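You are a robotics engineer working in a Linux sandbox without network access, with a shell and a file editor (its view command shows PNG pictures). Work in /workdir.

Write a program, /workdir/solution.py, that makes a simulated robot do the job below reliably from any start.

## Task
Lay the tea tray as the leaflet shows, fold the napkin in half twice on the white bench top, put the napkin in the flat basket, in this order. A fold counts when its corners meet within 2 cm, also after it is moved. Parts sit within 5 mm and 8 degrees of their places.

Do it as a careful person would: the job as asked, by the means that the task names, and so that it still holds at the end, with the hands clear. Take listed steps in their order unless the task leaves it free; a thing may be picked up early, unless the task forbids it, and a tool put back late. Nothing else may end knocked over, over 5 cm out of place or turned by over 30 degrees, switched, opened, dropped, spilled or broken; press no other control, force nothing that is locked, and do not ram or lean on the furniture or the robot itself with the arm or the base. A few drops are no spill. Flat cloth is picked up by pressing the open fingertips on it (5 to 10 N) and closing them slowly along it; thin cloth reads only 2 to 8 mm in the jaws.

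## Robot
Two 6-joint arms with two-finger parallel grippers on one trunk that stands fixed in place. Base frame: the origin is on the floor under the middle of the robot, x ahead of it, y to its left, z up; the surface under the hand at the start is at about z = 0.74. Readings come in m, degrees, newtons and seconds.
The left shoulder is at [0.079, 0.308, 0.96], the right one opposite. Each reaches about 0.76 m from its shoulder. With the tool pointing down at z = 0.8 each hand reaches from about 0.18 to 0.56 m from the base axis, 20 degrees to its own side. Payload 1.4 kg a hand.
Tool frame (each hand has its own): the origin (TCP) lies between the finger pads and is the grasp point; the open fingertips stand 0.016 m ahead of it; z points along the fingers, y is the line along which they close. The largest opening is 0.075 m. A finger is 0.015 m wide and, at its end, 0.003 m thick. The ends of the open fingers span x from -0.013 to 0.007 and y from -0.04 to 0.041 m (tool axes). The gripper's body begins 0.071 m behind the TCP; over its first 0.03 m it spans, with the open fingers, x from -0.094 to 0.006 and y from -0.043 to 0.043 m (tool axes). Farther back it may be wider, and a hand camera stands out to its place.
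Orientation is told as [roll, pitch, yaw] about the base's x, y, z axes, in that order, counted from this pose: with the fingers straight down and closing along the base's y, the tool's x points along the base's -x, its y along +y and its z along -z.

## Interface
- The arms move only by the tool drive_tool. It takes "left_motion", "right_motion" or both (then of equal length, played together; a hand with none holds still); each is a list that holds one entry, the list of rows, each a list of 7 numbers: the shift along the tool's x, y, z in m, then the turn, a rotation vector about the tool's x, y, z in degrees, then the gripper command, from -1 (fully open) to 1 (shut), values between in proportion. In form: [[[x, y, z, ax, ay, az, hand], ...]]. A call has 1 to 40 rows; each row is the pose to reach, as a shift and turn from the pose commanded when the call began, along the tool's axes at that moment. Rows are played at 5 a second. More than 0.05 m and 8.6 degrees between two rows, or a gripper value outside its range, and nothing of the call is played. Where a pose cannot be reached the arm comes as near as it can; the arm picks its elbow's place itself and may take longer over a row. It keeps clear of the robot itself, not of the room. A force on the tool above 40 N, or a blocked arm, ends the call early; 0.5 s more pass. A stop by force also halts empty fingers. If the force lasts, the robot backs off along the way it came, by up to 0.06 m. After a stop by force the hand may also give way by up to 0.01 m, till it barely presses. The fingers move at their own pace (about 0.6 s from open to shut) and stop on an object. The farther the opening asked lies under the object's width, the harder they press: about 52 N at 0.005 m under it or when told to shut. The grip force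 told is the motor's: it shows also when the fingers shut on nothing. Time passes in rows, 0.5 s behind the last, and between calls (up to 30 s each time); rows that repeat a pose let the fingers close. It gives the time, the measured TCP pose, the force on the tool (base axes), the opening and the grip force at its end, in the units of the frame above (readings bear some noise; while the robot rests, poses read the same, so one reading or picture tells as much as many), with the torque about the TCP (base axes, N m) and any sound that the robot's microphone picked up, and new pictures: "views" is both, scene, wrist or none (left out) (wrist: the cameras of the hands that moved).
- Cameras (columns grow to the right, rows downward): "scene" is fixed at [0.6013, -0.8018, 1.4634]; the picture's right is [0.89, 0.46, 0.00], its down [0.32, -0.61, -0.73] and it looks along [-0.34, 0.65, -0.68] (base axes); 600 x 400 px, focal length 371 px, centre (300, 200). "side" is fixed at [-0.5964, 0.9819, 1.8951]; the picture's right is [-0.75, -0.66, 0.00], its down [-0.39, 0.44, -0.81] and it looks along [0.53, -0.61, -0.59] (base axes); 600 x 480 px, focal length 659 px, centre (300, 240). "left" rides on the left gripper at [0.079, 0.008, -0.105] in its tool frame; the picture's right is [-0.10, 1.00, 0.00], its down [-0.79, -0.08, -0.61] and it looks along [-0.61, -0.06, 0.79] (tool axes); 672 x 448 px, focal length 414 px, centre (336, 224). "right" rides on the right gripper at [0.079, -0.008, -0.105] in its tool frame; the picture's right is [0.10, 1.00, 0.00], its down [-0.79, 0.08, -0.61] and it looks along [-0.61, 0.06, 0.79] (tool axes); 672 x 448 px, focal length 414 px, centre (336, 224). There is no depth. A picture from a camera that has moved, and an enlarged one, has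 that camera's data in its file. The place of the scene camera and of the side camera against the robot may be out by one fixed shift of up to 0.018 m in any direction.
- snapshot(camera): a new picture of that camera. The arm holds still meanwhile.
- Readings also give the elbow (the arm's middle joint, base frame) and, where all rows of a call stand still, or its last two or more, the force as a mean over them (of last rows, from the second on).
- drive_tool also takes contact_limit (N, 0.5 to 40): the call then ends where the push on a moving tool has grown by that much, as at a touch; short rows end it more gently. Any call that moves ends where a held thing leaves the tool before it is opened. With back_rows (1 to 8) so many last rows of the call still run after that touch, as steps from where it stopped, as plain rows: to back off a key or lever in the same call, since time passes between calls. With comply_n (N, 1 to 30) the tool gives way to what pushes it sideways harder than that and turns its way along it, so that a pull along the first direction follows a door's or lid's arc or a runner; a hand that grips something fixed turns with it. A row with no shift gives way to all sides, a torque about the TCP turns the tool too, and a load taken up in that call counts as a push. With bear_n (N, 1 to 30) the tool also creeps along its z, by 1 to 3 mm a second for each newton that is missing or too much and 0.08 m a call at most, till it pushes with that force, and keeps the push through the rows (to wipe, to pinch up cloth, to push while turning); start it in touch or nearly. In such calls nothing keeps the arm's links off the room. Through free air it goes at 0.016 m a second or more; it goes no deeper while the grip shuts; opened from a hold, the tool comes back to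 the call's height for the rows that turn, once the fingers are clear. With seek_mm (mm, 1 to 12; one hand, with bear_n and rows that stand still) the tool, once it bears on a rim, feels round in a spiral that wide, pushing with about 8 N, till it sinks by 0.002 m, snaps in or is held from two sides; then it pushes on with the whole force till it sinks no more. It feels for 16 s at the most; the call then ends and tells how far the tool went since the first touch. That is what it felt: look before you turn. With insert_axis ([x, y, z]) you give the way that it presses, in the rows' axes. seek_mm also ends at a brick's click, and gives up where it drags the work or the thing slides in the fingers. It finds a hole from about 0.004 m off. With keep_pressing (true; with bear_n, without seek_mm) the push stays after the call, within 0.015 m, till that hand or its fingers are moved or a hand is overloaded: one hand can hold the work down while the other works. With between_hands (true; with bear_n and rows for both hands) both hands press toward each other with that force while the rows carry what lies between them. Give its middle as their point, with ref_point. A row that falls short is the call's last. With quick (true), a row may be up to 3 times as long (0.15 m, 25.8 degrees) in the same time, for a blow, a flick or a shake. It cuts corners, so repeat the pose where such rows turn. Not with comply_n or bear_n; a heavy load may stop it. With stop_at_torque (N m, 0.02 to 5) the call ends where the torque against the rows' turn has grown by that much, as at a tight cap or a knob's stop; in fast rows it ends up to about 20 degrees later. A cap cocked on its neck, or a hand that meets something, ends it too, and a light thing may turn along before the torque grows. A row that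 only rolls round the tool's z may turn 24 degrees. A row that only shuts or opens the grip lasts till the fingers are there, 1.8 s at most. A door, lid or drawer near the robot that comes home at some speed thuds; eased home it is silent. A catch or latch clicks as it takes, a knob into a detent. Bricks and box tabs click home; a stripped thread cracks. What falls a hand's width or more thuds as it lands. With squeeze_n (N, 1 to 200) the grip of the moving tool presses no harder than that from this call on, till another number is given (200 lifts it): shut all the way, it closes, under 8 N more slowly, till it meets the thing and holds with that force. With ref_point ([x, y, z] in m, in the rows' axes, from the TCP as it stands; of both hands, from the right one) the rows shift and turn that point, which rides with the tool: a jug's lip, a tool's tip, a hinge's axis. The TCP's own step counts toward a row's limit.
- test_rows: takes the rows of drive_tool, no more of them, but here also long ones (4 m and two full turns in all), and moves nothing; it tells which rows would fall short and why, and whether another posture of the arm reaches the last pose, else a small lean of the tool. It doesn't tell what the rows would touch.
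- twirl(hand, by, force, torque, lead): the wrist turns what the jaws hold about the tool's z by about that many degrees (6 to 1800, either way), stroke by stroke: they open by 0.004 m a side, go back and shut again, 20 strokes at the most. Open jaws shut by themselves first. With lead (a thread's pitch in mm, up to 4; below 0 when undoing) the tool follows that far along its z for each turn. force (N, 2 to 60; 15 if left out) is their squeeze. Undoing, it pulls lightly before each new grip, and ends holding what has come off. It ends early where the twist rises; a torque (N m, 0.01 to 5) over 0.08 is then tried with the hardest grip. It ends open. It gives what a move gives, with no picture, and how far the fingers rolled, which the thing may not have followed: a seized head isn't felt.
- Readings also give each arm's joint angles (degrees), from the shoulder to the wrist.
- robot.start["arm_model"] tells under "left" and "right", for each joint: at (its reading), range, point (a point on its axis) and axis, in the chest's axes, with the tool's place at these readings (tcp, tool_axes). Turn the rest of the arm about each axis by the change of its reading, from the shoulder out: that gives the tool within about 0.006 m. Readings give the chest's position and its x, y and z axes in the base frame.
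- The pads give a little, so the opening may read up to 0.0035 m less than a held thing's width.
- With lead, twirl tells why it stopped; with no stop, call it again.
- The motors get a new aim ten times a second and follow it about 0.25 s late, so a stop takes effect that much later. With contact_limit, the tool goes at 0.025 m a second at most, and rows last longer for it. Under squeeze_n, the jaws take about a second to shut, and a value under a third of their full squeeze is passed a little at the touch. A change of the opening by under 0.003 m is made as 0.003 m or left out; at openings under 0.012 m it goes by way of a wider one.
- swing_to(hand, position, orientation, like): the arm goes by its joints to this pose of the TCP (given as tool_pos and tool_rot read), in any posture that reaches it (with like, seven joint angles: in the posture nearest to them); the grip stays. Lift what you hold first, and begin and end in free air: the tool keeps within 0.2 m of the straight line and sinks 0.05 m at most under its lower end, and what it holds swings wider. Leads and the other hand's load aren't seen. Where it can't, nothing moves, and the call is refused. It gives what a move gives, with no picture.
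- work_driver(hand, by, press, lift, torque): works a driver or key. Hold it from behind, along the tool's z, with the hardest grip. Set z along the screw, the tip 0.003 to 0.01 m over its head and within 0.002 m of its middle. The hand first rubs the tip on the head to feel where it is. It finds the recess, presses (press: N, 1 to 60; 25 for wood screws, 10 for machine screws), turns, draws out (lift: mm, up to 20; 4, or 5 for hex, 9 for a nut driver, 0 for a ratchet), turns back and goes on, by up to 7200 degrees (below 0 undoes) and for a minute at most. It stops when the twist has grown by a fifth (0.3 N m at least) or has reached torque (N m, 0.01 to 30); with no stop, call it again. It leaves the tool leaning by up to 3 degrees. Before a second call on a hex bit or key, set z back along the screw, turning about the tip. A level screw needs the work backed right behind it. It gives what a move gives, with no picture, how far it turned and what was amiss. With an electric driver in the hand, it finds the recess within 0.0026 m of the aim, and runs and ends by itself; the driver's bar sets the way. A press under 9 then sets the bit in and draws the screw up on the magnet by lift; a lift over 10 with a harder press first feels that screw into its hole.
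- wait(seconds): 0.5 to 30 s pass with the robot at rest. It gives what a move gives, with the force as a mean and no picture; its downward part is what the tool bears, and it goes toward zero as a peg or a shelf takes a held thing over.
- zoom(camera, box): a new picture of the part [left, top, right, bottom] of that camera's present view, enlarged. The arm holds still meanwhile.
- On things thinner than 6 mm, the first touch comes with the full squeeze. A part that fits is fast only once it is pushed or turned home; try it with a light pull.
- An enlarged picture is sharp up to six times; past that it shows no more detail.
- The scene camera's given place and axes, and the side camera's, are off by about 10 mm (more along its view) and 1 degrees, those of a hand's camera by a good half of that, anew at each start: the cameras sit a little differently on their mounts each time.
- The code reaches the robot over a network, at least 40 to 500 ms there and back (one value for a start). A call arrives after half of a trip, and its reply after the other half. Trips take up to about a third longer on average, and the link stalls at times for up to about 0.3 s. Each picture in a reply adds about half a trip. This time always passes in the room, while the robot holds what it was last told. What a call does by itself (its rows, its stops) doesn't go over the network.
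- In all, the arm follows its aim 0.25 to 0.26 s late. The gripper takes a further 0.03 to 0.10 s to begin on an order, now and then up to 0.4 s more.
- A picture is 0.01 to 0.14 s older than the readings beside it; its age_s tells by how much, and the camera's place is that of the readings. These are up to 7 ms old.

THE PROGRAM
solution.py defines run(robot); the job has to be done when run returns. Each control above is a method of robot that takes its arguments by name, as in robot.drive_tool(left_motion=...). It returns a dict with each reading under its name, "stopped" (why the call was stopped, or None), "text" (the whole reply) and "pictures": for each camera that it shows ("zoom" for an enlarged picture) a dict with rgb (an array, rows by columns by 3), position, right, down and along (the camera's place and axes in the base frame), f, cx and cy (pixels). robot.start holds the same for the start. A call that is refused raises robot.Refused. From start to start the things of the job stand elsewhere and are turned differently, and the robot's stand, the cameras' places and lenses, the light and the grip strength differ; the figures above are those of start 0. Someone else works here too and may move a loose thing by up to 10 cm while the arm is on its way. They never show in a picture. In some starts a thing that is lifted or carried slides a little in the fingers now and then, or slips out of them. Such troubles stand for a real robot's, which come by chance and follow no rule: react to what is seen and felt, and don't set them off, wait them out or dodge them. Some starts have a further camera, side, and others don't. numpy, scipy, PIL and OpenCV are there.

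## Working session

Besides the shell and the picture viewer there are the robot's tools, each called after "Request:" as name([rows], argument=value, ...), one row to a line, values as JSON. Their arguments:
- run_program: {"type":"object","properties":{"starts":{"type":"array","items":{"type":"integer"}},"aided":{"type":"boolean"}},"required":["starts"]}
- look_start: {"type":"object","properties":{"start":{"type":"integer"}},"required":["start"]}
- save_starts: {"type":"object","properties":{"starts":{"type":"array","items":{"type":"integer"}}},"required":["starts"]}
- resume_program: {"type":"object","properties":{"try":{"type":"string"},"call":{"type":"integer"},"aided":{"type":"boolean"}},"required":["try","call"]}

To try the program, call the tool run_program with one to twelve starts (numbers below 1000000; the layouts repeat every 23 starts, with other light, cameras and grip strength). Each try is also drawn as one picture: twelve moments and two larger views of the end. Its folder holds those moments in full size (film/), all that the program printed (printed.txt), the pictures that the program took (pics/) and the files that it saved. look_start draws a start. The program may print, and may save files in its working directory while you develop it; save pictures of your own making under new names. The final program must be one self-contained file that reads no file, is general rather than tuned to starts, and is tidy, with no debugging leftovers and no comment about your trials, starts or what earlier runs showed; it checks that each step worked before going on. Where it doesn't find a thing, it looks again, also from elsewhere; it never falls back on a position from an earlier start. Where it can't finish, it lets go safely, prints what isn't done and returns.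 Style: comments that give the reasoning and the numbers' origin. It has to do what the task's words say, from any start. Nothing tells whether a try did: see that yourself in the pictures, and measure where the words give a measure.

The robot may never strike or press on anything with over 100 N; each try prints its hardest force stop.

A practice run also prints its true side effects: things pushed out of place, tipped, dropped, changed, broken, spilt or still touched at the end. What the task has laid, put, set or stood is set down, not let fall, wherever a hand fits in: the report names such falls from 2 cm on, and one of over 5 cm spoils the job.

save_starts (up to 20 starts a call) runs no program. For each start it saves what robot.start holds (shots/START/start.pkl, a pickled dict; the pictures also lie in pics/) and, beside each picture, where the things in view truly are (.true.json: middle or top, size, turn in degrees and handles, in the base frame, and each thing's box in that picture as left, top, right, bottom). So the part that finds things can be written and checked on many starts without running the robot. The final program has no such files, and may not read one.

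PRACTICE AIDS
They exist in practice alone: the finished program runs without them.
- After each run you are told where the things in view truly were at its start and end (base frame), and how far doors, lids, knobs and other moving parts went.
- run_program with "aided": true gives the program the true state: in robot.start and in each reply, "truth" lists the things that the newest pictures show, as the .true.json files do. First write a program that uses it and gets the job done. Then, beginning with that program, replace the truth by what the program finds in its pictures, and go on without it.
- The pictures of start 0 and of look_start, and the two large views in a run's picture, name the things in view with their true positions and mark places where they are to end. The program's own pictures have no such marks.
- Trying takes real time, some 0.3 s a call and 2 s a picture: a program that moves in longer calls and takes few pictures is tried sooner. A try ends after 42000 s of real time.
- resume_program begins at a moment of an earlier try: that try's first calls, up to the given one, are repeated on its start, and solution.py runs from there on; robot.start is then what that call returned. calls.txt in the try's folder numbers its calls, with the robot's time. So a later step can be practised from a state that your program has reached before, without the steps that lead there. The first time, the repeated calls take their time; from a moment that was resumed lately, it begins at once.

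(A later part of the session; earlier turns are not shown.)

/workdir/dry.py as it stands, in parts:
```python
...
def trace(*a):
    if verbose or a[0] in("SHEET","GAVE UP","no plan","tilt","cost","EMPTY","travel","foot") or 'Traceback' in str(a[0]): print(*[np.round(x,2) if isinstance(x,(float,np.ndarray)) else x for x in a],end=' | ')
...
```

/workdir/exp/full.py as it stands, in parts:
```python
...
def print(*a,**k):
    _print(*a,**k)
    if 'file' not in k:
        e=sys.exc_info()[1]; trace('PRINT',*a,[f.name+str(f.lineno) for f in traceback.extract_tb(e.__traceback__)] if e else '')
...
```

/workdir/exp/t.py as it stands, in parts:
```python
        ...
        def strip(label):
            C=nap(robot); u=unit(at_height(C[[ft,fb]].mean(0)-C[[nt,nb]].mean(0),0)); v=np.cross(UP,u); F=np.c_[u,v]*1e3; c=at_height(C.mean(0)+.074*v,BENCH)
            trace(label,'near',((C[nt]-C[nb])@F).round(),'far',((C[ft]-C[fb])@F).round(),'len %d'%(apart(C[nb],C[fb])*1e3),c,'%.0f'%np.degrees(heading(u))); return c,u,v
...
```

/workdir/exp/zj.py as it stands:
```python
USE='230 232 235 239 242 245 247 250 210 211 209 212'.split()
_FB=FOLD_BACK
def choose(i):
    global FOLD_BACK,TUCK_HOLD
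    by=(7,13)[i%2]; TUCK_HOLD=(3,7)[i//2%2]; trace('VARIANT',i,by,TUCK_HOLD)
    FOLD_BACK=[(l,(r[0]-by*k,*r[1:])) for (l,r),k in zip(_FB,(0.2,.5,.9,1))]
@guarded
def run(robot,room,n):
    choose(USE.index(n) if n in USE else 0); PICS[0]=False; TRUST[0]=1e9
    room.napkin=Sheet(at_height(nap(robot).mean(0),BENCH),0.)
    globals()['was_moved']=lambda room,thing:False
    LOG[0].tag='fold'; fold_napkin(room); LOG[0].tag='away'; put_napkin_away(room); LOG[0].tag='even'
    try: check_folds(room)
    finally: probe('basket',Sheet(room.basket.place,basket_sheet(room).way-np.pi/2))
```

```bash
cd /workdir; cat /tmp/d1 | cut -c1-400 | head; cp -r src old/src_050
```

```text
230 SHEET [ 0.3  -0.03  0.74] 8 27.3 | SHEET [ 0.3  -0.1   0.74] 32 11.0 | CLASH 0.01 ['run:3041', 'run:3062', 'fold_napkin:2927', 'work_napkin:2913', 'second_fold:2747', 'change_jaws:2313', 'move:2287']
 rows 993 apart 0.008 42s
232 SHEET [0.3  0.12 0.74] 24 15.6 | SHEET [0.32 0.03 0.74] 32 5.5 |  rows 1019 apart 0.01 46s
235 SHEET [0.28 0.06 0.74] 16 14.5 | CLASH 0.012 ['run:3041', 'run:3062', 'fold_napkin:2926', 'work_napkin:2913', 'first_fold:2537', 'lean_on:2369', 'hover:2300', 'go:1232', 'follow:1224']
CLASH 0.012 ['run:3041', 'run:3062', 'fold_napkin:2926', 'work_napkin:2913', 'first_fold:2537', 'lean_on:2371', 'move:2287']
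CLASH 0.012 ['run:3041', 'run:3062', 'fold_napkin:2926', 'work_napkin:2913', 'first_fold:2537', 'lean_on:2373', 'move:2287']
CLASH 0.012 ['run:3041', 'run:3062', 'fold_napkin:2926', 'work_napkin:2913', 'first_fold:2537', 'lean_on:2374', 'press:2354', 'move:2287']
CLASH 0.012 ['run:3041', 'run:3062', 'fold_napkin:2926', 'work_napkin:2913', 'first_fold:2537', 'pinch_shut:2379', 'shut:2319', 'move:2287']
CLASH 0.012 ['run:3041', 'run:3062', 'fold_napkin:2926', 'work_napkin:2913', 'first_fold:2537', 'pinch_shut:2379', 'shut:2323', 'move:2287']
CLASH 0.012 ['run:3041', 'run:3062', 'fold_napkin:2926', 'work_napkin:2913', 'first_fold:2537', 'pinch_shut:2387', 'unpress:2363', 'move:2287']
```

Request:
run_program(starts=[230,232,235,239,242,245,247,250,210,211,209,212], aided=true)

```text
start 230: the program ran to its end; ended at 278 s after 131 calls; force stops 0; side effects: none; picture: runs/050_start230/film.png
truly, at the start (base frame, m): tea tray middle [0.309, 0.223, 0.748], turned -93.0 degrees; clay teapot middle [0.52, 0.067, 0.773], turned 4.0 degrees; tea tin middle [0.429, 0.404, 0.774], turned 87.0 degrees; small cup middle [0.576, 0.263, 0.768], turned -158.0 degrees; small cup middle [0.442, -0.382, 0.768], turned 43.0 degrees; small cup middle [0.611, -0.466, 0.768], turned 127.0 degrees; tea strainer middle [0.559, -0.351, 0.758], turned 93.0 degrees; teapot lid middle [0.441, -0.494, 0.753], turned -67.0 degrees; napkin middle [0.384, -0.151, 0.74], its own corners [[0.229, 0.008, 0.742], [0.226, -0.295, 0.741], [0.53, -0.303, 0.741], [0.532, -0.001, 0.741]], 100% lying open; white bench top top [0.528, -0.15, 0.74], turned -90.0 degrees; napkin basket top [0.283, -0.45, 0.744], turned -91.0 degrees; flat basket middle [0.283, -0.45, 0.754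], turned -91.0 degrees
truly, at the end (base frame, m): tea tray middle [0.309, 0.223, 0.748], turned -93.0 degrees; clay teapot middle [0.52, 0.067, 0.773], turned 4.0 degrees; tea tin middle [0.429, 0.404, 0.774], turned 87.0 degrees; small cup middle [0.576, 0.263, 0.768], turned -158.0 degrees; small cup middle [0.442, -0.382, 0.768], turned 43.0 degrees; small cup middle [0.611, -0.466, 0.768], turned 127.0 degrees; tea strainer middle [0.559, -0.351, 0.758], turned 93.0 degrees; teapot lid middle [0.441, -0.494, 0.753], turned -67.0 degrees; napkin middle [0.277, -0.443, 0.749], its own corners [[0.35, -0.389, 0.76], [0.344, -0.386, 0.746], [0.343, -0.372, 0.745], [0.353, -0.388, 0.76]], 27% lying open; white bench top top [0.528, -0.15, 0.74], turned -90.0 degrees; napkin basket top [0.283, -0.45, 0.744], turned -91.0 degrees; flat basket middle [0.283, -0.45, 0.754], turned -91.0 degrees

start 232: the program ran to its end; ended at 362 s after 187 calls; force stops 0; side effects: none; picture: runs/050_start232/film.png
truly, at the start (base frame, m): tea tray middle [0.367, 0.387, 0.748], turned -87.0 degrees; clay teapot middle [0.578, 0.322, 0.773], turned 0.0 degrees; tea tin middle [0.76, 0.353, 0.774], turned -31.0 degrees; small cup middle [0.649, 0.528, 0.768], turned -75.0 degrees; small cup middle [0.676, -0.341, 0.768], turned -127.0 degrees; small cup middle [0.637, -0.237, 0.768], turned 156.0 degrees; tea strainer middle [0.546, -0.172, 0.758], turned -99.0 degrees; teapot lid middle [0.554, -0.351, 0.753], turned -85.0 degrees; napkin middle [0.452, 0.05, 0.74], its own corners [[0.287, 0.199, 0.742], [0.303, -0.103, 0.741], [0.607, -0.093, 0.741], [0.591, 0.209, 0.741]], 100% lying open; white bench top top [0.578, 0.05, 0.74], turned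 -90.0 degrees; napkin basket top [0.354, -0.275, 0.744], turned -99.0 degrees; flat basket middle [0.354, -0.275, 0.754], turned -99.0 degrees
truly, at the end (base frame, m): tea tray middle [0.367, 0.387, 0.748], turned -87.0 degrees; clay teapot middle [0.578, 0.322, 0.773], turned 0.0 degrees; tea tin middle [0.76, 0.353, 0.774], turned -31.0 degrees; small cup middle [0.649, 0.528, 0.768], turned -75.0 degrees; small cup middle [0.676, -0.341, 0.768], turned -127.0 degrees; small cup middle [0.637, -0.237, 0.768], turned 156.0 degrees; tea strainer middle [0.546, -0.172, 0.758], turned -99.0 degrees; teapot lid middle [0.554, -0.351, 0.753], turned -85.0 degrees; napkin middle [0.368, -0.259, 0.748], its own corners [[0.445, -0.207, 0.745], [0.439, -0.215, 0.745], [0.44, -0.218, 0.745], [0.453, -0.217, 0.745]], 27% lying open; white bench top top [0.578, 0.05, 0.74], turned -90.0 degrees; napkin basket top [0.354, -0.275, 0.744], turned -99.0 degrees; flat basket middle [0.354, -0.275, 0.754], turned -99.0 degrees

start 235: the program ran to its end; ended at 289 s after 144 calls; force stops 0; side effects: none; picture: runs/050_start235/film.png
truly, at the start (base frame, m): tea tray middle [0.364, 0.256, 0.748], turned -90.0 degrees; clay teapot middle [0.583, 0.172, 0.773], turned -7.0 degrees; tea tin middle [0.538, 0.395, 0.774], turned 117.0 degrees; small cup middle [0.668, 0.318, 0.768], turned 26.0 degrees; small cup middle [0.634, -0.22, 0.768], turned -149.0 degrees; small cup middle [0.557, -0.437, 0.768], turned -141.0 degrees; tea strainer middle [0.518, -0.24, 0.758], turned -92.0 degrees; teapot lid middle [0.67, -0.517, 0.753], turned 146.0 degrees; napkin middle [0.426, -0.054, 0.74], its own corners [[0.26, 0.093, 0.742], [0.279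, -0.208, 0.741], [0.582, -0.196, 0.741], [0.564, 0.106, 0.741]], 100% lying open; white bench top top [0.578, -0.05, 0.74], turned -90.0 degrees; napkin basket top [0.352, -0.35, 0.744], turned -102.0 degrees; flat basket middle [0.352, -0.35, 0.754], turned -102.0 degrees
truly, at the end (base frame, m): tea tray middle [0.364, 0.256, 0.748], turned -90.0 degrees; clay teapot middle [0.583, 0.172, 0.773], turned -7.0 degrees; tea tin middle [0.538, 0.395, 0.774], turned 117.0 degrees; small cup middle [0.668, 0.318, 0.768], turned 26.0 degrees; small cup middle [0.634, -0.22, 0.768], turned -149.0 degrees; small cup middle [0.557, -0.437, 0.768], turned -141.0 degrees; tea strainer middle [0.518, -0.24, 0.759], turned -92.0 degrees; teapot lid middle [0.67, -0.517, 0.753], turned 146.0 degrees; napkin middle [0.353, -0.345, 0.747], its own corners [[0.428, -0.289, 0.746], [0.427, -0.288, 0.746], [0.426, -0.292, 0.745], [0.43, -0.297, 0.747]], 27% lying open; white bench top top [0.578, -0.05, 0.74], turned -90.0 degrees; napkin basket top [0.352, -0.35, 0.744], turned -102.0 degrees; flat basket middle [0.352, -0.35, 0.754], turned -102.0 degrees

start 239: the program ran to its end; ended at 329 s after 154 calls; force stops 0; side effects: none; picture: runs/050_start239/film.png
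truly, at the start (base frame, m): tea tray middle [0.347, 0.134, 0.748], turned -180.0 degrees; clay teapot middle [0.567, 0.177, 0.773], turned 82.0 degrees; tea tin middle [0.476, 0.33, 0.774], turned -168.0 degrees; small cup middle [0.585, 0.003, 0.768], turned -136.0 degrees; small cup middle [0.543, -0.553, 0.768], turned 179.0 degrees; small cup middle [0.573, -0.633, 0.768], turned -79.0 degrees; tea strainer middle [0.587, -0.145, 0.758], turned 49.0 degrees; teapot lid middle [0.605, -0.311, 0.753], turned -73.0 degrees; napkin middle [0.384, -0.151, 0.74], its own corners [[0.229, 0.008, 0.742], [0.226, -0.295, 0.741], [0.53, -0.303, 0.741], [0.532, -0.001, 0.741]], 100% lying open; white bench top top [0.528, -0.15, 0.74], turned -90.0 degrees; napkin basket top [0.306, -0.435, 0.744], turned -92.0 degrees; flat basket middle [0.306, -0.435, 0.754], turned -92.0 degrees
truly, at the end (base frame, m): tea tray middle [0.347, 0.134, 0.748], turned -180.0 degrees; clay teapot middle [0.567, 0.177, 0.773], turned 82.0 degrees; tea tin middle [0.476, 0.33, 0.774], turned -168.0 degrees; small cup middle [0.585, 0.003, 0.768], turned -136.0 degrees; small cup middle [0.543, -0.553, 0.768], turned 179.0 degrees; small cup middle [0.573, -0.633, 0.768], turned -79.0 degrees; tea strainer middle [0.587, -0.145, 0.759], turned 49.0 degrees; teapot lid middle [0.605, -0.311, 0.753], turned -73.0 degrees; napkin middle [0.317, -0.431, 0.747], its own corners [[0.39, -0.383, 0.746], [0.391, -0.385, 0.746], [0.392, -0.383, 0.745], [0.399, -0.391, 0.748]], 27% lying open; white bench top top [0.528, -0.15, 0.74], turned -90.0 degrees; napkin basket top [0.306, -0.435, 0.744], turned -92.0 degrees; flat basket middle [0.306, -0.435, 0.754], turned -92.0 degrees

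start 242: the program ran to its end; ended at 330 s after 137 calls; force stops 0; side effects: none; picture: runs/050_start242/film.png
truly, at the start (base frame, m): tea tray middle [0.365, 0.238, 0.748], turned -81.0 degrees; clay teapot middle [0.57, 0.172, 0.773], turned 180.0 degrees; tea tin middle [0.597, 0.432, 0.774], turned -125.0 degrees; small cup middle [0.55, 0.331, 0.768], turned -114.0 degrees; small cup middle [0.576, -0.349, 0.768], turned -113.0 degrees; small cup middle [0.656, -0.444, 0.768], turned 93.0 degrees; tea strainer middle [0.517, -0.475, 0.758], turned -150.0 degrees; teapot lid middle [0.565, -0.259, 0.753], turned 2.0 degrees; napkin middle [0.369, -0.112, 0.74], its own corners [[0.206, 0.038, 0.742], [0.219, -0.264, 0.741], [0.523, -0.256, 0.741], [0.509, 0.046, 0.741]], 100% lying open; white bench top top [0.528, -0.1, 0.74], turned -90.0 degrees; napkin basket top [0.294, -0.393, 0.744], turned -85.0 degrees; flat basket middle [0.294, -0.393, 0.754], turned -85.0 degrees
truly, at the end (base frame, m): tea tray middle [0.365, 0.238, 0.748], turned -81.0 degrees; clay teapot middle [0.57, 0.172, 0.773], turned 180.0 degrees; tea tin middle [0.597, 0.432, 0.774], turned -125.0 degrees; small cup middle [0.55, 0.331, 0.768], turned -114.0 degrees; small cup middle [0.576, -0.349, 0.768], turned -113.0 degrees; small cup middle [0.656, -0.444, 0.768], turned 93.0 degrees; tea strainer middle [0.517, -0.475, 0.758], turned -150.0 degrees; teapot lid middle [0.565, -0.259, 0.753], turned 2.0 degrees; napkin middle [0.298, -0.384, 0.747], its own corners [[0.356, -0.313, 0.746], [0.365, -0.315, 0.746], [0.368, -0.313, 0.745], [0.361, -0.321, 0.747]], 27% lying open; white bench top top [0.528, -0.1, 0.74], turned -90.0 degrees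; napkin basket top [0.294, -0.393, 0.744], turned -85.0 degrees; flat basket middle [0.294, -0.393, 0.754], turned -85.0 degrees

start 245: the program ran to its end; ended at 344 s after 181 calls; force stops 0; side effects: none; picture: runs/050_start245/film.png
truly, at the start (base frame, m): tea tray middle [0.349, 0.373, 0.748], turned -93.0 degrees; clay teapot middle [0.548, 0.276, 0.773], turned -7.0 degrees; tea tin middle [0.653, 0.472, 0.774], turned 126.0 degrees; small cup middle [0.346, 0.564, 0.768], turned 90.0 degrees; small cup middle [0.549, -0.23, 0.768], turned -78.0 degrees; small cup middle [0.615, -0.383, 0.768], turned 76.0 degrees; tea strainer middle [0.5, -0.408, 0.758], turned 124.0 degrees; teapot lid middle [0.671, -0.177, 0.753], turned -76.0 degrees; napkin middle [0.48, 0.044, 0.74], its own corners [[0.323, 0.2, 0.742], [0.324, -0.102, 0.741], [0.628, -0.106, 0.741], [0.627, 0.195, 0.741]], 100% lying open; white bench top top [0.578, 0.05, 0.74], turned -90.0 degrees; napkin basket top [0.351, -0.223, 0.744], turned -84.0 degrees; flat basket middle [0.351, -0.223, 0.754], turned -84.0 degrees
truly, at the end (base frame, m): tea tray middle [0.349, 0.373, 0.748], turned -93.0 degrees; clay teapot middle [0.548, 0.276, 0.773], turned -7.0 degrees; tea tin middle [0.653, 0.472, 0.774], turned 126.0 degrees; small cup middle [0.346, 0.564, 0.768], turned 90.0 degrees; small cup middle [0.549, -0.23, 0.768], turned -78.0 degrees; small cup middle [0.615, -0.383, 0.768], turned 76.0 degrees; tea strainer middle [0.5, -0.408, 0.758], turned 124.0 degrees; teapot lid middle [0.671, -0.177, 0.753], turned -76.0 degrees; napkin middle [0.352, -0.219, 0.747], its own corners [[0.407, -0.145, 0.747], [0.406, -0.148, 0.746], [0.406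, -0.147, 0.745], [0.413, -0.15, 0.747]], 27% lying open; white bench top top [0.578, 0.05, 0.74], turned -90.0 degrees; napkin basket top [0.351, -0.222, 0.744], turned -84.0 degrees; flat basket middle [0.351, -0.222, 0.754], turned -84.0 degrees
Trying again: the hand does not reach the corners of the napkin.
Trying again: the hand does not reach the corners of the napkin.
Trying again: the hand does not reach the corners of the napkin.
Trying again: the hand does not reach the corners of the napkin.

start 247: the program ran to its end; ended at 269 s after 129 calls; force stops 0; side effects: none; picture: runs/050_start247/film.png
truly, at the start (base frame, m): tea tray middle [0.338, 0.159, 0.748], turned -89.0 degrees; clay teapot middle [0.54, 0.09, 0.773], turned -6.0 degrees; tea tin middle [0.569, 0.233, 0.774], turned 167.0 degrees; small cup middle [0.62, 0.362, 0.768], turned -169.0 degrees; small cup middle [0.561, -0.378, 0.768], turned 162.0 degrees; small cup middle [0.576, -0.536, 0.768], turned -111.0 degrees; tea strainer middle [0.627, -0.142, 0.758], turned 85.0 degrees; teapot lid middle [0.714, -0.371, 0.753], turned 5.0 degrees; napkin middle [0.385, -0.148, 0.74], its own corners [[0.231, 0.011, 0.742], [0.226, -0.291, 0.741], [0.53, -0.301, 0.741], [0.534, 0.001, 0.741]], 100% lying open; white bench top top [0.578, -0.15, 0.74], turned -90.0 degrees; napkin basket top [0.359, -0.46, 0.744], turned -91.0 degrees; flat basket middle [0.359, -0.46, 0.754], turned -91.0 degrees
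truly, at the end (base frame, m): tea tray middle [0.338, 0.159, 0.748], turned -89.0 degrees; clay teapot middle [0.54, 0.09, 0.773], turned -6.0 degrees; tea tin middle [0.569, 0.233, 0.774], turned 167.0 degrees; small cup middle [0.62, 0.362, 0.768], turned -169.0 degrees; small cup middle [0.561, -0.378, 0.768], turned 162.0 degrees; small cup middle [0.576, -0.536, 0.768], turned -111.0 degrees; tea strainer middle [0.627, -0.142, 0.758], turned 85.0 degrees; teapot lid middle [0.714, -0.371, 0.753], turned 5.0 degrees; napkin middle [0.361, -0.458, 0.747], its own corners [[0.433, -0.398, 0.746], [0.434, -0.399, 0.745], [0.435, -0.401, 0.745], [0.433, -0.408, 0.747]], 28% lying open; white bench top top [0.578, -0.15, 0.74], turned -90.0 degrees; napkin basket top [0.359, -0.46, 0.744], turned -91.0 degrees; flat basket middle [0.359, -0.46, 0.754], turned -91.0 degrees

start 250: the program ran to its end; ended at 347 s after 165 calls; force stops 0; side effects: none; picture: runs/050_start250/film.png
truly, at the start (base frame, m): tea tray middle [0.319, 0.146, 0.748], turned -95.0 degrees; clay teapot middle [0.534, 0.163, 0.773], turned 176.0 degrees; tea tin middle [0.436, 0.324, 0.774], turned -13.0 degrees; small cup middle [0.615, 0.332, 0.768], turned -129.0 degrees; small cup middle [0.578, -0.316, 0.768], turned 22.0 degrees; small cup middle [0.478, -0.533, 0.768], turned 161.0 degrees; tea strainer middle [0.479, -0.415, 0.758], turned -75.0 degrees; teapot lid middle [0.579, -0.586, 0.753], turned -72.0 degrees; napkin middle [0.457, -0.143, 0.74], its own corners [[0.295, 0.008, 0.742], [0.306, -0.293, 0.741], [0.608, -0.289, 0.741], [0.599, 0.012, 0.741]], 100% lying open; white bench top top [0.528, -0.15, 0.74], turned -90.0 degrees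; napkin basket top [0.32, -0.442, 0.744], turned -91.0 degrees; flat basket middle [0.32, -0.442, 0.754], turned -91.0 degrees
truly, at the end (base frame, m): tea tray middle [0.319, 0.146, 0.748], turned -95.0 degrees; clay teapot middle [0.534, 0.163, 0.773], turned 176.0 degrees; tea tin middle [0.436, 0.324, 0.774], turned -13.0 degrees; small cup middle [0.615, 0.332, 0.768], turned -129.0 degrees; small cup middle [0.578, -0.316, 0.768], turned 22.0 degrees; small cup middle [0.478, -0.533, 0.768], turned 161.0 degrees; tea strainer middle [0.479, -0.415, 0.758], turned -75.0 degrees; teapot lid middle [0.579, -0.586, 0.753], turned -72.0 degrees; napkin middle [0.324, -0.435, 0.747], its own corners [[0.389, -0.376, 0.746], [0.392, -0.374, 0.745], [0.39, -0.373, 0.745], [0.393, -0.381, 0.747]], 26% lying open; white bench top top [0.528, -0.15, 0.74], turned -90.0 degrees; napkin basket top [0.32, -0.442, 0.744], turned -91.0 degrees; flat basket middle [0.32, -0.442, 0.754], turned -91.0 degrees

start 210: the program ran to its end; ended at 341 s after 155 calls; force stops 0; side effects: none; picture: runs/050_start210/film.png
truly, at the start (base frame, m): tea tray middle [0.308, 0.285, 0.748], turned -87.0 degrees; clay teapot middle [0.518, 0.174, 0.773], turned -8.0 degrees; tea tin middle [0.483, 0.429, 0.774], turned -46.0 degrees; small cup middle [0.51, 0.334, 0.768], turned 88.0 degrees; small cup middle [0.603, -0.551, 0.768], turned 37.0 degrees; small cup middle [0.594, -0.178, 0.768], turned -115.0 degrees; tea strainer middle [0.605, -0.001, 0.758], turned 159.0 degrees; teapot lid middle [0.538, -0.457, 0.753], turned -6.0 degrees; napkin middle [0.384, -0.051, 0.74], its own corners [[0.229, 0.108, 0.742], [0.226, -0.195, 0.741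], [0.53, -0.203, 0.741], [0.532, 0.099, 0.741]], 100% lying open; white bench top top [0.528, -0.05, 0.74], turned -90.0 degrees; napkin basket top [0.35, -0.37, 0.744], turned 13.0 degrees; flat basket middle [0.35, -0.37, 0.754], turned 13.0 degrees
truly, at the end (base frame, m): tea tray middle [0.308, 0.285, 0.748], turned -87.0 degrees; clay teapot middle [0.56, 0.211, 0.773], turned -7.0 degrees; tea tin middle [0.483, 0.429, 0.774], turned -46.0 degrees; small cup middle [0.51, 0.334, 0.768], turned 88.0 degrees; small cup middle [0.603, -0.551, 0.768], turned 37.0 degrees; small cup middle [0.594, -0.178, 0.768], turned -115.0 degrees; tea strainer middle [0.605, -0.001, 0.759], turned 159.0 degrees; teapot lid middle [0.538, -0.457, 0.753], turned -6.0 degrees; napkin middle [0.374, -0.057, 0.752], its own corners [[0.441, 0.049, 0.741], [0.452, 0.049, 0.741], [0.346, -0.036, 0.741], [0.36, -0.136, 0.77]], 34% lying open; white bench top top [0.528, -0.05, 0.74], turned -90.0 degrees; napkin basket top [0.35, -0.37, 0.744], turned 13.0 degrees; flat basket middle [0.35, -0.37, 0.754], turned 13.0 degrees; leaflet middle [0.761, -0.014, 0.873], turned -91.0 degrees
Trying again: the right hand has not got hold of the napkin.
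Trying again: the right hand has not got hold of the napkin.

start 211: the program ran to its end; ended at 364 s after 163 calls; force stops 0; side effects: none; picture: runs/050_start211/film.png
truly, at the start (base frame, m): tea tray middle [0.308, 0.239, 0.748], turned -96.0 degrees; clay teapot middle [0.558, 0.137, 0.773], turned 1.0 degrees; tea tin middle [0.499, 0.364, 0.774], turned 23.0 degrees; small cup middle [0.711, 0.19, 0.768], turned 68.0 degrees; small cup middle [0.548, -0.423, 0.768], turned 117.0 degrees; small cup middle [0.612, -0.179, 0.768], turned 153.0 degrees; tea strainer middle [0.612, -0.335, 0.758], turned 175.0 degrees; teapot lid middle [0.451, -0.333, 0.753], turned -99.0 degrees; napkin middle [0.329, -0.088, 0.74], its own corners [[0.172, 0.069, 0.742], [0.173, -0.234, 0.741], [0.476, -0.239, 0.741], [0.476, 0.064, 0.741]], 100% lying open; white bench top top [0.528, -0.1, 0.74], turned -90.0 degrees; napkin basket top [0.29, -0.39, 0.744], turned -91.0 degrees; flat basket middle [0.29, -0.39, 0.754], turned -91.0 degrees
truly, at the end (base frame, m): tea tray middle [0.308, 0.239, 0.748], turned -96.0 degrees; clay teapot middle [0.558, 0.137, 0.773], turned 1.0 degrees; tea tin middle [0.499, 0.364, 0.774], turned 23.0 degrees; small cup middle [0.711, 0.19, 0.768], turned 68.0 degrees; small cup middle [0.548, -0.423, 0.768], turned 117.0 degrees; small cup middle [0.612, -0.179, 0.768], turned 153.0 degrees; tea strainer middle [0.612, -0.335, 0.758], turned 175.0 degrees; teapot lid middle [0.451, -0.333, 0.753], turned -99.0 degrees; napkin middle [0.467, -0.052, 0.742], its own corners [[0.404, 0.114, 0.741], [0.623, -0.094, 0.741], [0.621, -0.103, 0.742], [0.387, 0.087, 0.742]], 54% lying open; white bench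 top top [0.528, -0.1, 0.74], turned -90.0 degrees; napkin basket top [0.29, -0.39, 0.744], turned -91.0 degrees; flat basket middle [0.29, -0.39, 0.754], turned -91.0 degrees; leaflet middle [0.772, -0.154, 0.873], turned -90.0 degrees
Trying again: the end of the strip has not come up.
Trying again: the right hand has not got hold of the napkin.
Trying again: the right hand has not got hold of the napkin.
Trying again: the right hand has not got hold of the napkin.

start 209: the program ran to its end; ended at 348 s after 146 calls; force stops 0; side effects: none; picture: runs/050_start209/film.png
truly, at the start (base frame, m): tea tray middle [0.367, 0.387, 0.748], turned -87.0 degrees; clay teapot middle [0.578, 0.322, 0.773], turned 0.0 degrees; tea tin middle [0.76, 0.353, 0.774], turned -31.0 degrees; small cup middle [0.649, 0.528, 0.768], turned -75.0 degrees; small cup middle [0.676, -0.341, 0.768], turned -127.0 degrees; small cup middle [0.637, -0.237, 0.768], turned 156.0 degrees; tea strainer middle [0.546, -0.172, 0.758], turned -99.0 degrees; teapot lid middle [0.554, -0.351, 0.753], turned -85.0 degrees; napkin middle [0.452, 0.05, 0.74], its own corners [[0.287, 0.199, 0.742], [0.303, -0.103, 0.741], [0.607, -0.093, 0.741], [0.591, 0.209, 0.741]], 100% lying open; white bench top top [0.578, 0.05, 0.74], turned -90.0 degrees; napkin basket top [0.354, -0.275, 0.744], turned -99.0 degrees; flat basket middle [0.354, -0.275, 0.754], turned -99.0 degrees
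truly, at the end (base frame, m): tea tray middle [0.367, 0.387, 0.748], turned -87.0 degrees; clay teapot middle [0.578, 0.322, 0.773], turned 0.0 degrees; tea tin middle [0.76, 0.353, 0.774], turned -31.0 degrees; small cup middle [0.649, 0.528, 0.768], turned -75.0 degrees; small cup middle [0.676, -0.341, 0.768], turned -127.0 degrees; small cup middle [0.637, -0.237, 0.768], turned 156.0 degrees; tea strainer middle [0.546, -0.172, 0.759], turned -99.0 degrees; teapot lid middle [0.554, -0.351, 0.753], turned -85.0 degrees; napkin middle [0.356, -0.262, 0.747], its own corners [[0.421, -0.201, 0.746], [0.426, -0.208, 0.746], [0.425, -0.209, 0.745], [0.429, -0.21, 0.746]], 27% lying open; white bench top top [0.578, 0.05, 0.74], turned -90.0 degrees; napkin basket top [0.354, -0.275, 0.744], turned -99.0 degrees; flat basket middle [0.354, -0.275, 0.754], turned -99.0 degrees

start 212: the program ran to its end; ended at 298 s after 149 calls; force stops 0; side effects: none; picture: runs/050_start212/film.png
truly, at the start (base frame, m): tea tray middle [0.364, 0.256, 0.748], turned -90.0 degrees; clay teapot middle [0.583, 0.172, 0.773], turned -7.0 degrees; tea tin middle [0.538, 0.395, 0.774], turned 117.0 degrees; small cup middle [0.668, 0.318, 0.768], turned 26.0 degrees; small cup middle [0.634, -0.22, 0.768], turned -149.0 degrees; small cup middle [0.557, -0.437, 0.768], turned -141.0 degrees; tea strainer middle [0.518, -0.24, 0.758], turned -92.0 degrees; teapot lid middle [0.67, -0.517, 0.753], turned 146.0 degrees; napkin middle [0.426, -0.054, 0.74], its own corners [[0.26, 0.093, 0.742], [0.279, -0.208, 0.741], [0.582, -0.196, 0.741], [0.564, 0.106, 0.741]], 100% lying open; white bench top top [0.578, -0.05, 0.74], turned -90.0 degrees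; napkin basket top [0.352, -0.35, 0.744], turned -102.0 degrees; flat basket middle [0.352, -0.35, 0.754], turned -102.0 degrees
truly, at the end (base frame, m): tea tray middle [0.364, 0.256, 0.748], turned -90.0 degrees; clay teapot middle [0.583, 0.172, 0.773], turned -7.0 degrees; tea tin middle [0.538, 0.395, 0.774], turned 117.0 degrees; small cup middle [0.668, 0.318, 0.768], turned 26.0 degrees; small cup middle [0.634, -0.22, 0.768], turned -149.0 degrees; small cup middle [0.557, -0.437, 0.768], turned -141.0 degrees; tea strainer middle [0.518, -0.24, 0.759], turned -92.0 degrees; teapot lid middle [0.67, -0.517, 0.753], turned 146.0 degrees; napkin middle [0.357, -0.341, 0.747], its own corners [[0.425, -0.287, 0.746], [0.433, -0.292, 0.746], [0.434, -0.291, 0.745], [0.431, -0.302, 0.747]], 27% lying open; white bench top top [0.578, -0.05, 0.74], turned -90.0 degrees; napkin basket top [0.352, -0.35, 0.744], turned -102.0 degrees; flat basket middle [0.352, -0.35, 0.754], turned -102.0 degrees
```

```bash
cd /workdir; cat > t146.py <<'EOF'
import glob,re,sys,numpy as np
def parse(l):
    v=[list(map(int,m.split(','))) for m in re.findall(r'\[(-?\d+,-?\d+,-?\d+)\]',l)]
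    w=l.split('MAX')[1].split()
    return np.array(v[:4],float),np.array(v[4]),int(w[0]),w[2]
def f(P):
    b,t=P[0]-P[1],P[3]-P[2]; o=P[2]-P[1]
    return '%d,%d|%d,%d|%d,%d'%(b[0],b[1],t[0],t[1],o[0],o[1])
for run in sys.argv[1:]:
  for d in sorted(glob.glob(f'runs/{run}_start*')):
    row=d.split('start')[1]
    for l in open(d+'/trace.txt'):
        w=l.split()
        if len(w)<2: continue
        if w[1]=='VARIANT': row+=' V'+'/'.join(w[3:])
        if w[1] in('EMPTY','GAVE','STOP','no') : row+=' '+' '.join(w[1:8])
        if 'MAX' not in l: continue
        P,at,m,g=parse(l)
        if w[1]=='corners': row+=f'\n     co {f(P)} z{P[3,2]-P[2,2]:.0f} m{m} '+l[l.index('seen'):].strip()
        elif w[1]=='packet': row+=f'\n   pa {f(P)} m{m}'
        elif w[1]=='gripped': row+=f' gr {f(P)} g{g}'
        elif w[1]=='in': row+=f' in m{m} g{g}'
        elif w[1]=='basket': row+=f'\n   BASKET {f(P)} m{m} at{at[:2]}'
    print(row)
EOF
python3 t146.py 050
```

```text
209 V7/7
     co 1,-2|11,-7|-4,4 z1 m13 seen [11,-7] true [11,-7] far [3,1]
     co 2,-2|10,-1|-6,3 z2 m10 seen [7,-1] true [10,-1] far [4,-3]
   pa 2,-2|10,-1|-6,3 m10 gr 2,1|16,5|-9,-3 g2.4 in m19 g2.2
     co 1,0|20,2|-7,-5 z1 m20 seen [18,6] true [20,3] far [2,2]
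     co 1,-1|9,8|-7,-5 z0 m12 seen [-3,2] true [9,8] far [-6,-10]
   BASKET 1,-1|7,9|-6,-6 m12 at[-73  63]
210 V7/3 GAVE UP the napkin does not lie
211 V13/3 GAVE UP four attempts did not do
212 V13/7
     co 5,1|6,-8|-2,0 z1 m9 seen [7,-7] true [6,-8] far [4,3]
   pa 5,0|6,-8|-2,0 m9 gr 5,0|10,-10|-5,-3 g11.2 in m22 g3.5
     co -2,0|22,-4|-6,-10 z2 m23 seen [15,-12] true [17,-15] far [-2,5]
     co 0,2|13,3|-3,-5 z1 m13 seen [9,-12] true [10,-4] far [0,4]
     co -2,1|14,9|-4,-9 z1 m16 seen [8,8] true [11,-1] far [-1,3]
   BASKET -2,1|14,9|-4,-9 m16 at[-70  71]
230 V7/3
     co -10,-2|6,-1|-8,3 z3 m10 seen [6,-1] true [6,0] far [2,2]
   pa -10,-1|6,-1|-8,3 m10 gr -9,0|7,-2|-5,5 g2.7 in m20 g2.3
     co -14,-1|7,-1|-3,5 z2 m18 seen [22,-12] true [18,4] far [-1,7]
     co -14,0|-1,3|3,6 z0 m24 seen [1,1] true [16,9] far [-18,-15]
   BASKET -14,-2|-1,3|3,6 m24 at[-65  68]
232 V13/3
     co 5,-1|12,-4|-13,-2 z5 m20 seen [15,-8] true [13,-5] far [5,-6]
     co 5,-1|9,0|-9,-6 z10 m19 seen [2,-11] true [9,0] far [-4,-17]
   pa 5,-1|9,0|-9,-6 m19 gr 5,-1|28,1|-13,-6 g2.6 in m32 g2.3
     co 3,-1|30,3|-5,-3 z4 m30 seen [28,-2] true [30,3] far [2,0]
     co 3,1|16,6|-7,1 z6 m18 seen [17,9] true [16,6] far [2,2]
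     co 2,1|15,7|-9,2 z3 m17 seen [15,12] true [15,7] far [3,4]
     co 2,2|10,8|-10,3 z1 m13 seen [12,13] true [10,9] far [3,2]
     co 2,1|8,9|-9,5 z0 m14 seen [-1,3] true [0,0] far [4,3]
   BASKET 2,1|8,9|-9,5 m14 at[-71  83]
235 V7/7
     co 10,0|12,-5|-5,4 z1 m15 seen [11,-7] true [12,-5] far [3,-2]
     co 9,1|7,1|-4,3 z1 m13 seen [5,1] true [6,1] far [3,-3]
   pa 9,1|7,1|-4,3 m13 gr 7,1|7,0|-3,3 g2.6 in m18 g2.2
     co 5,0|16,0|0,2 z0 m16 seen [15,4] true [16,0] far [0,2]
     co 4,-1|8,3|0,1 z1 m9 seen [7,7] true [8,3] far [1,1]
   BASKET 4,-1|8,3|0,1 m9 at[-71  66]
239 V13/7
     co 2,1|10,-9|-4,8 z1 m13 seen [10,-10] true [10,-9] far [3,0]
     co 1,0|8,-2|-5,7 z1 m9 seen [7,-3] true [8,-2] far [3,-2]
   pa 1,0|8,-2|-5,7 m9 gr 2,1|10,-4|-4,7 g2.6 in m16 g2.6
     co -2,1|14,-1|-2,-2 z2 m15 seen [13,1] true [14,-4] far [-3,0]
     co -2,0|8,2|-1,-3 z1 m8 seen [6,-14] true [8,-1] far [-2,0]
     co -2,0|6,11|-2,-2 z2 m12 seen [-1,-5] true [0,0] far [-1,-2]
   BASKET -2,1|7,9|-2,-1 m12 at[-52  87]
242 V7/3
     co 7,-1|6,-8|-4,3 z2 m11 seen [7,-15] true [7,-8] far [5,0]
     co 5,3|3,1|-4,2 z1 m9 seen [4,2] true [3,1] far [7,-4]
   pa 5,3|3,1|-4,2 m9 gr 6,2|4,0|-3,1 g3.1 in m12 g2.9
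     co -1,1|7,1|-1,-9 z2 m11 seen [6,-13] true [7,-9] far [0,7]
     co -2,3|8,4|-3,-9 z1 m12 seen [8,-2] true [8,-7] far [0,5]
   BASKET -2,3|8,4|-3,-9 m12 at[-69  82]
245 V13/3
     co 3,0|9,-8|-2,6 z1 m11 seen [7,-16] true [8,-8] far [3,0]
     co 3,0|9,-8|-2,6 z1 m11 seen [8,-14] true [8,-8] far [4,0]
     co 3,0|9,-8|-2,6 z1 m11 seen [7,-16] true [8,-8] far [3,-1]
     co 3,0|9,-8|-2,6 z1 m11 seen [8,-15] true [8,-8] far [4,0]
     co 3,0|9,-8|-2,6 z1 m11 seen [8,-15] true [8,-8] far [4,0]
   pa 3,0|8,-8|-1,6 m11 gr 4,2|9,-10|-1,6 g2.9 in m18 g2.9
     co 0,0|18,-6|-3,3 z2 m18 seen [17,-14] true [17,-6] far [3,4]
     co -1,1|10,5|-2,1 z0 m12 seen [12,8] true [11,6] far [2,0]
     co -1,0|6,6|-3,1 z0 m7 seen [-1,-11] true [6,5] far [-3,-6]
   BASKET -1,0|6,6|-3,1 m7 at[-65  68]
247 V7/7
     co 2,2|8,-8|-1,5 z1 m11 seen [9,-7] true [8,-8] far [1,1]
   pa 3,2|8,-8|0,5 m11 gr 4,2|14,-10|-1,4 g3.2 in m20 g2.9
     co 1,1|19,-6|0,-5 z2 m22 seen [19,-9] true [18,-12] far [-2,0]
     co 2,1|10,1|0,-1 z1 m10 seen [10,3] true [9,0] far [-2,-3]
   BASKET 2,1|10,0|0,-1 m10 at[-60  74]
250 V13/7
     co 0,-2|10,-7|-5,5 z1 m12 seen [10,-8] true [10,-7] far [1,0]
     co 0,-3|9,-3|-6,3 z2 m9 seen [7,-13] true [9,-2] far [1,-2]
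     co 0,-2|6,4|-5,1 z1 m7 seen [5,3] true [6,3] far [2,-3]
   pa 0,-2|6,3|-5,2 m7 gr -1,-2|8,2|-6,2 g2.4 in m16 g2.4
     co -1,-1|13,2|2,-2 z0 m16 seen [17,5] true [15,0] far [-1,1]
     co -1,-2|5,4|2,-3 z1 m8 seen [5,6] true [7,1] far [-1,1]
   BASKET -1,-2|5,4|2,-3 m8 at[-66  73]
```

```bash
cd /workdir; for s in 210 211; do echo == $s; cut -c1-170 runs/050_start$s/trace.txt; done
```

```text
== 210
2 VARIANT 8 7 3
9 CLOTH [0.308,0.313] [0.376,-0.049,0.74] -2 1.0
9 flat [152,159,1] [149,-145,1] [-154,-147,2] [-150,156,1] 75.0 75.0 126
9 SHEET [0.26,-0.015,0.74] 40 38.2
21 slow 2.2 2.0
23 pinched [149,138,1] [148,-119,1] [-155,-125,2] [-152,128,1] 2.2 1.8 
28 laid [311,157,2] [308,156,1] [4,158,1] [9,154,2] 2.2 1.9 
41 CLOTH [0.154,0.311] [0.424,-0.082,0.74] 38 0.97
41 SHEET [0.3,-0.028,0.74] 32 6.9
41 strip [303,162,2] [299,161,1] [-4,152,1] [1,148,2] 74.9 75.0 
49 slow 0.0
62 CLOTH [0.155,0.303] [0.422,-0.084,0.74] 39 0.97
62 SHEET [0.3,-0.028,0.74] 32 7.0
62 strip [303,161,2] [300,159,1] [-2,159,1] [1,153,2] 74.9 75.0 
74 slow 0.0
87 CLOTH [0.155,0.304] [0.418,-0.084,0.74] 41 1.0
87 slide [303,160,2] [300,159,1] [-3,161,1] [1,153,2] 74.9 74.6 
87 SHEET [0.28,0.039,0.74] 40 5.4
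99 slid [311,148,2] [307,147,1] [6,152,1] [9,144,2] 0.0 0.0 
106 CLOTH [0.155,0.305] [0.439,-0.027,0.74] 40 1.0
106 SHEET [0.3,-0.028,0.74] 32 6.9
106 strip [306,157,2] [303,157,1] [1,159,1] [4,151,2] 75.0 74.8 
118 slow 9.4
119 slow 9.4
120 slow 9.4
121 slow 9.4
124 fin [291,150,2] [293,150,1] [5,168,39] [26,137,63] 75.0 2.0 
131 corner [291,150,2] [293,150,1] [5,167,39] [27,138,63] seen [2,166,33] off 26
135 slow 1.8
137 hang [58,24,1] [60,129,35] [13,150,317] [77,2,202] 1.7 2.0 
139 over [-55,33,1] [-55,133,37] [-98,150,318] [-33,5,203] 1.7 2.2 
140 drawn [25,27,1] [13,170,1] [107,152,211] [156,3,87] 1.7 2.2 
141 apex [32,33,1] [10,170,1] [137,155,157] [183,21,32] 1.7 2.2 
143 lower [31,34,1] [11,170,1] [59,153,99] [137,-29,24] seen [12,164,0] off 62
144 down [-15,-60,-14] [-35,77,-14] [-29,76,14] [79,-93,15] at [45,93,15] MAX 207 1.7 2.0 
147 low [-15,-55,-12] [-31,80,-12] [-31,70,7] [77,-96,17] at [46,89,13] MAX 208 1.7 20.0 
155 CLOTH [0.198,0.171] [0.367,-0.049,0.74] 14 1.0
155 GAVE UP the napkin does not lie in the shape that this step needs ['run3041', 'run3062', 'fold_napkin2927', 'work_napkin2911']
== 211
2 VARIANT 9 13 3
9 CLOTH [0.311,0.312] [0.326,-0.083,0.74] 0 1.0
9 flat [155,154,1] [152,-149,1] [-151,-152,2] [-148,152,1] 75.0 75.0 126
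9 SHEET [0.26,-0.023,0.74] 40 31.3
21 slow 2.1 1.9
23 pinched [167,111,1] [152,-122,1] [-151,-126,2] [-135,130,1] 1.9 1.9 
28 laid [328,133,1] [314,142,1] [12,160,1] [27,160,2] 1.9 1.9 
37 CLOTH [0.148,0.324] [0.431,-0.094,0.74] 37 1.0
37 SHEET [0.32,-0.073,0.74] 32 16.7
37 strip [313,143,1] [299,147,1] [-3,143,1] [12,145,2] 75.0 75.0 
47 slow 2.2
50 fin [274,136,2] [270,143,1] [16,174,82] [28,151,87] 75.0 1.9 
57 corner [274,136,2] [270,143,1] [16,174,82] [28,151,87] seen [14,174,75] off 16
71 CLOTH [0.15,0.307] [0.398,-0.083,0.74] 38 1.0
71 slide [290,156,2] [286,163,1] [-14,131,1] [2,87,2] 75.0 74.7 
71 SHEET [0.32,0.021,0.74] 40 7.0
83 slid [287,148,1] [281,155,1] [-19,118,1] [-8,86,2] 0.0 0.0 
92 CLOTH [0.153,0.318] [0.463,-0.047,0.74] 45 1.0
92 SHEET [0.32,-0.053,0.74] 32 16.9
92 strip [296,158,2] [290,166,1] [-10,140,1] [0,109,2] 75.0 75.0 
101 slow 0.0
114 CLOTH [0.151,0.312] [0.461,-0.05,0.74] 46 1.0
114 SHEET [0.32,-0.053,0.74] 32 16.5
114 strip [293,160,2] [288,168,1] [-13,141,1] [-3,111,2] 75.0 74.7 
124 slow 0.0
137 CLOTH [0.151,0.311] [0.461,-0.05,0.74] 46 1.0
137 SHEET [0.32,-0.053,0.74] 32 16.4
137 strip [293,158,2] [287,165,1] [-13,146,1] [-5,116,2] 75.0 74.6 
150 slow 0.0
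163 CLOTH [0.151,0.312] [0.461,-0.05,0.74] 46 1.0
163 GAVE UP four attempts did not do it ['run3041', 'run3062', 'fold_napkin2927', 'work_napkin2921']
```

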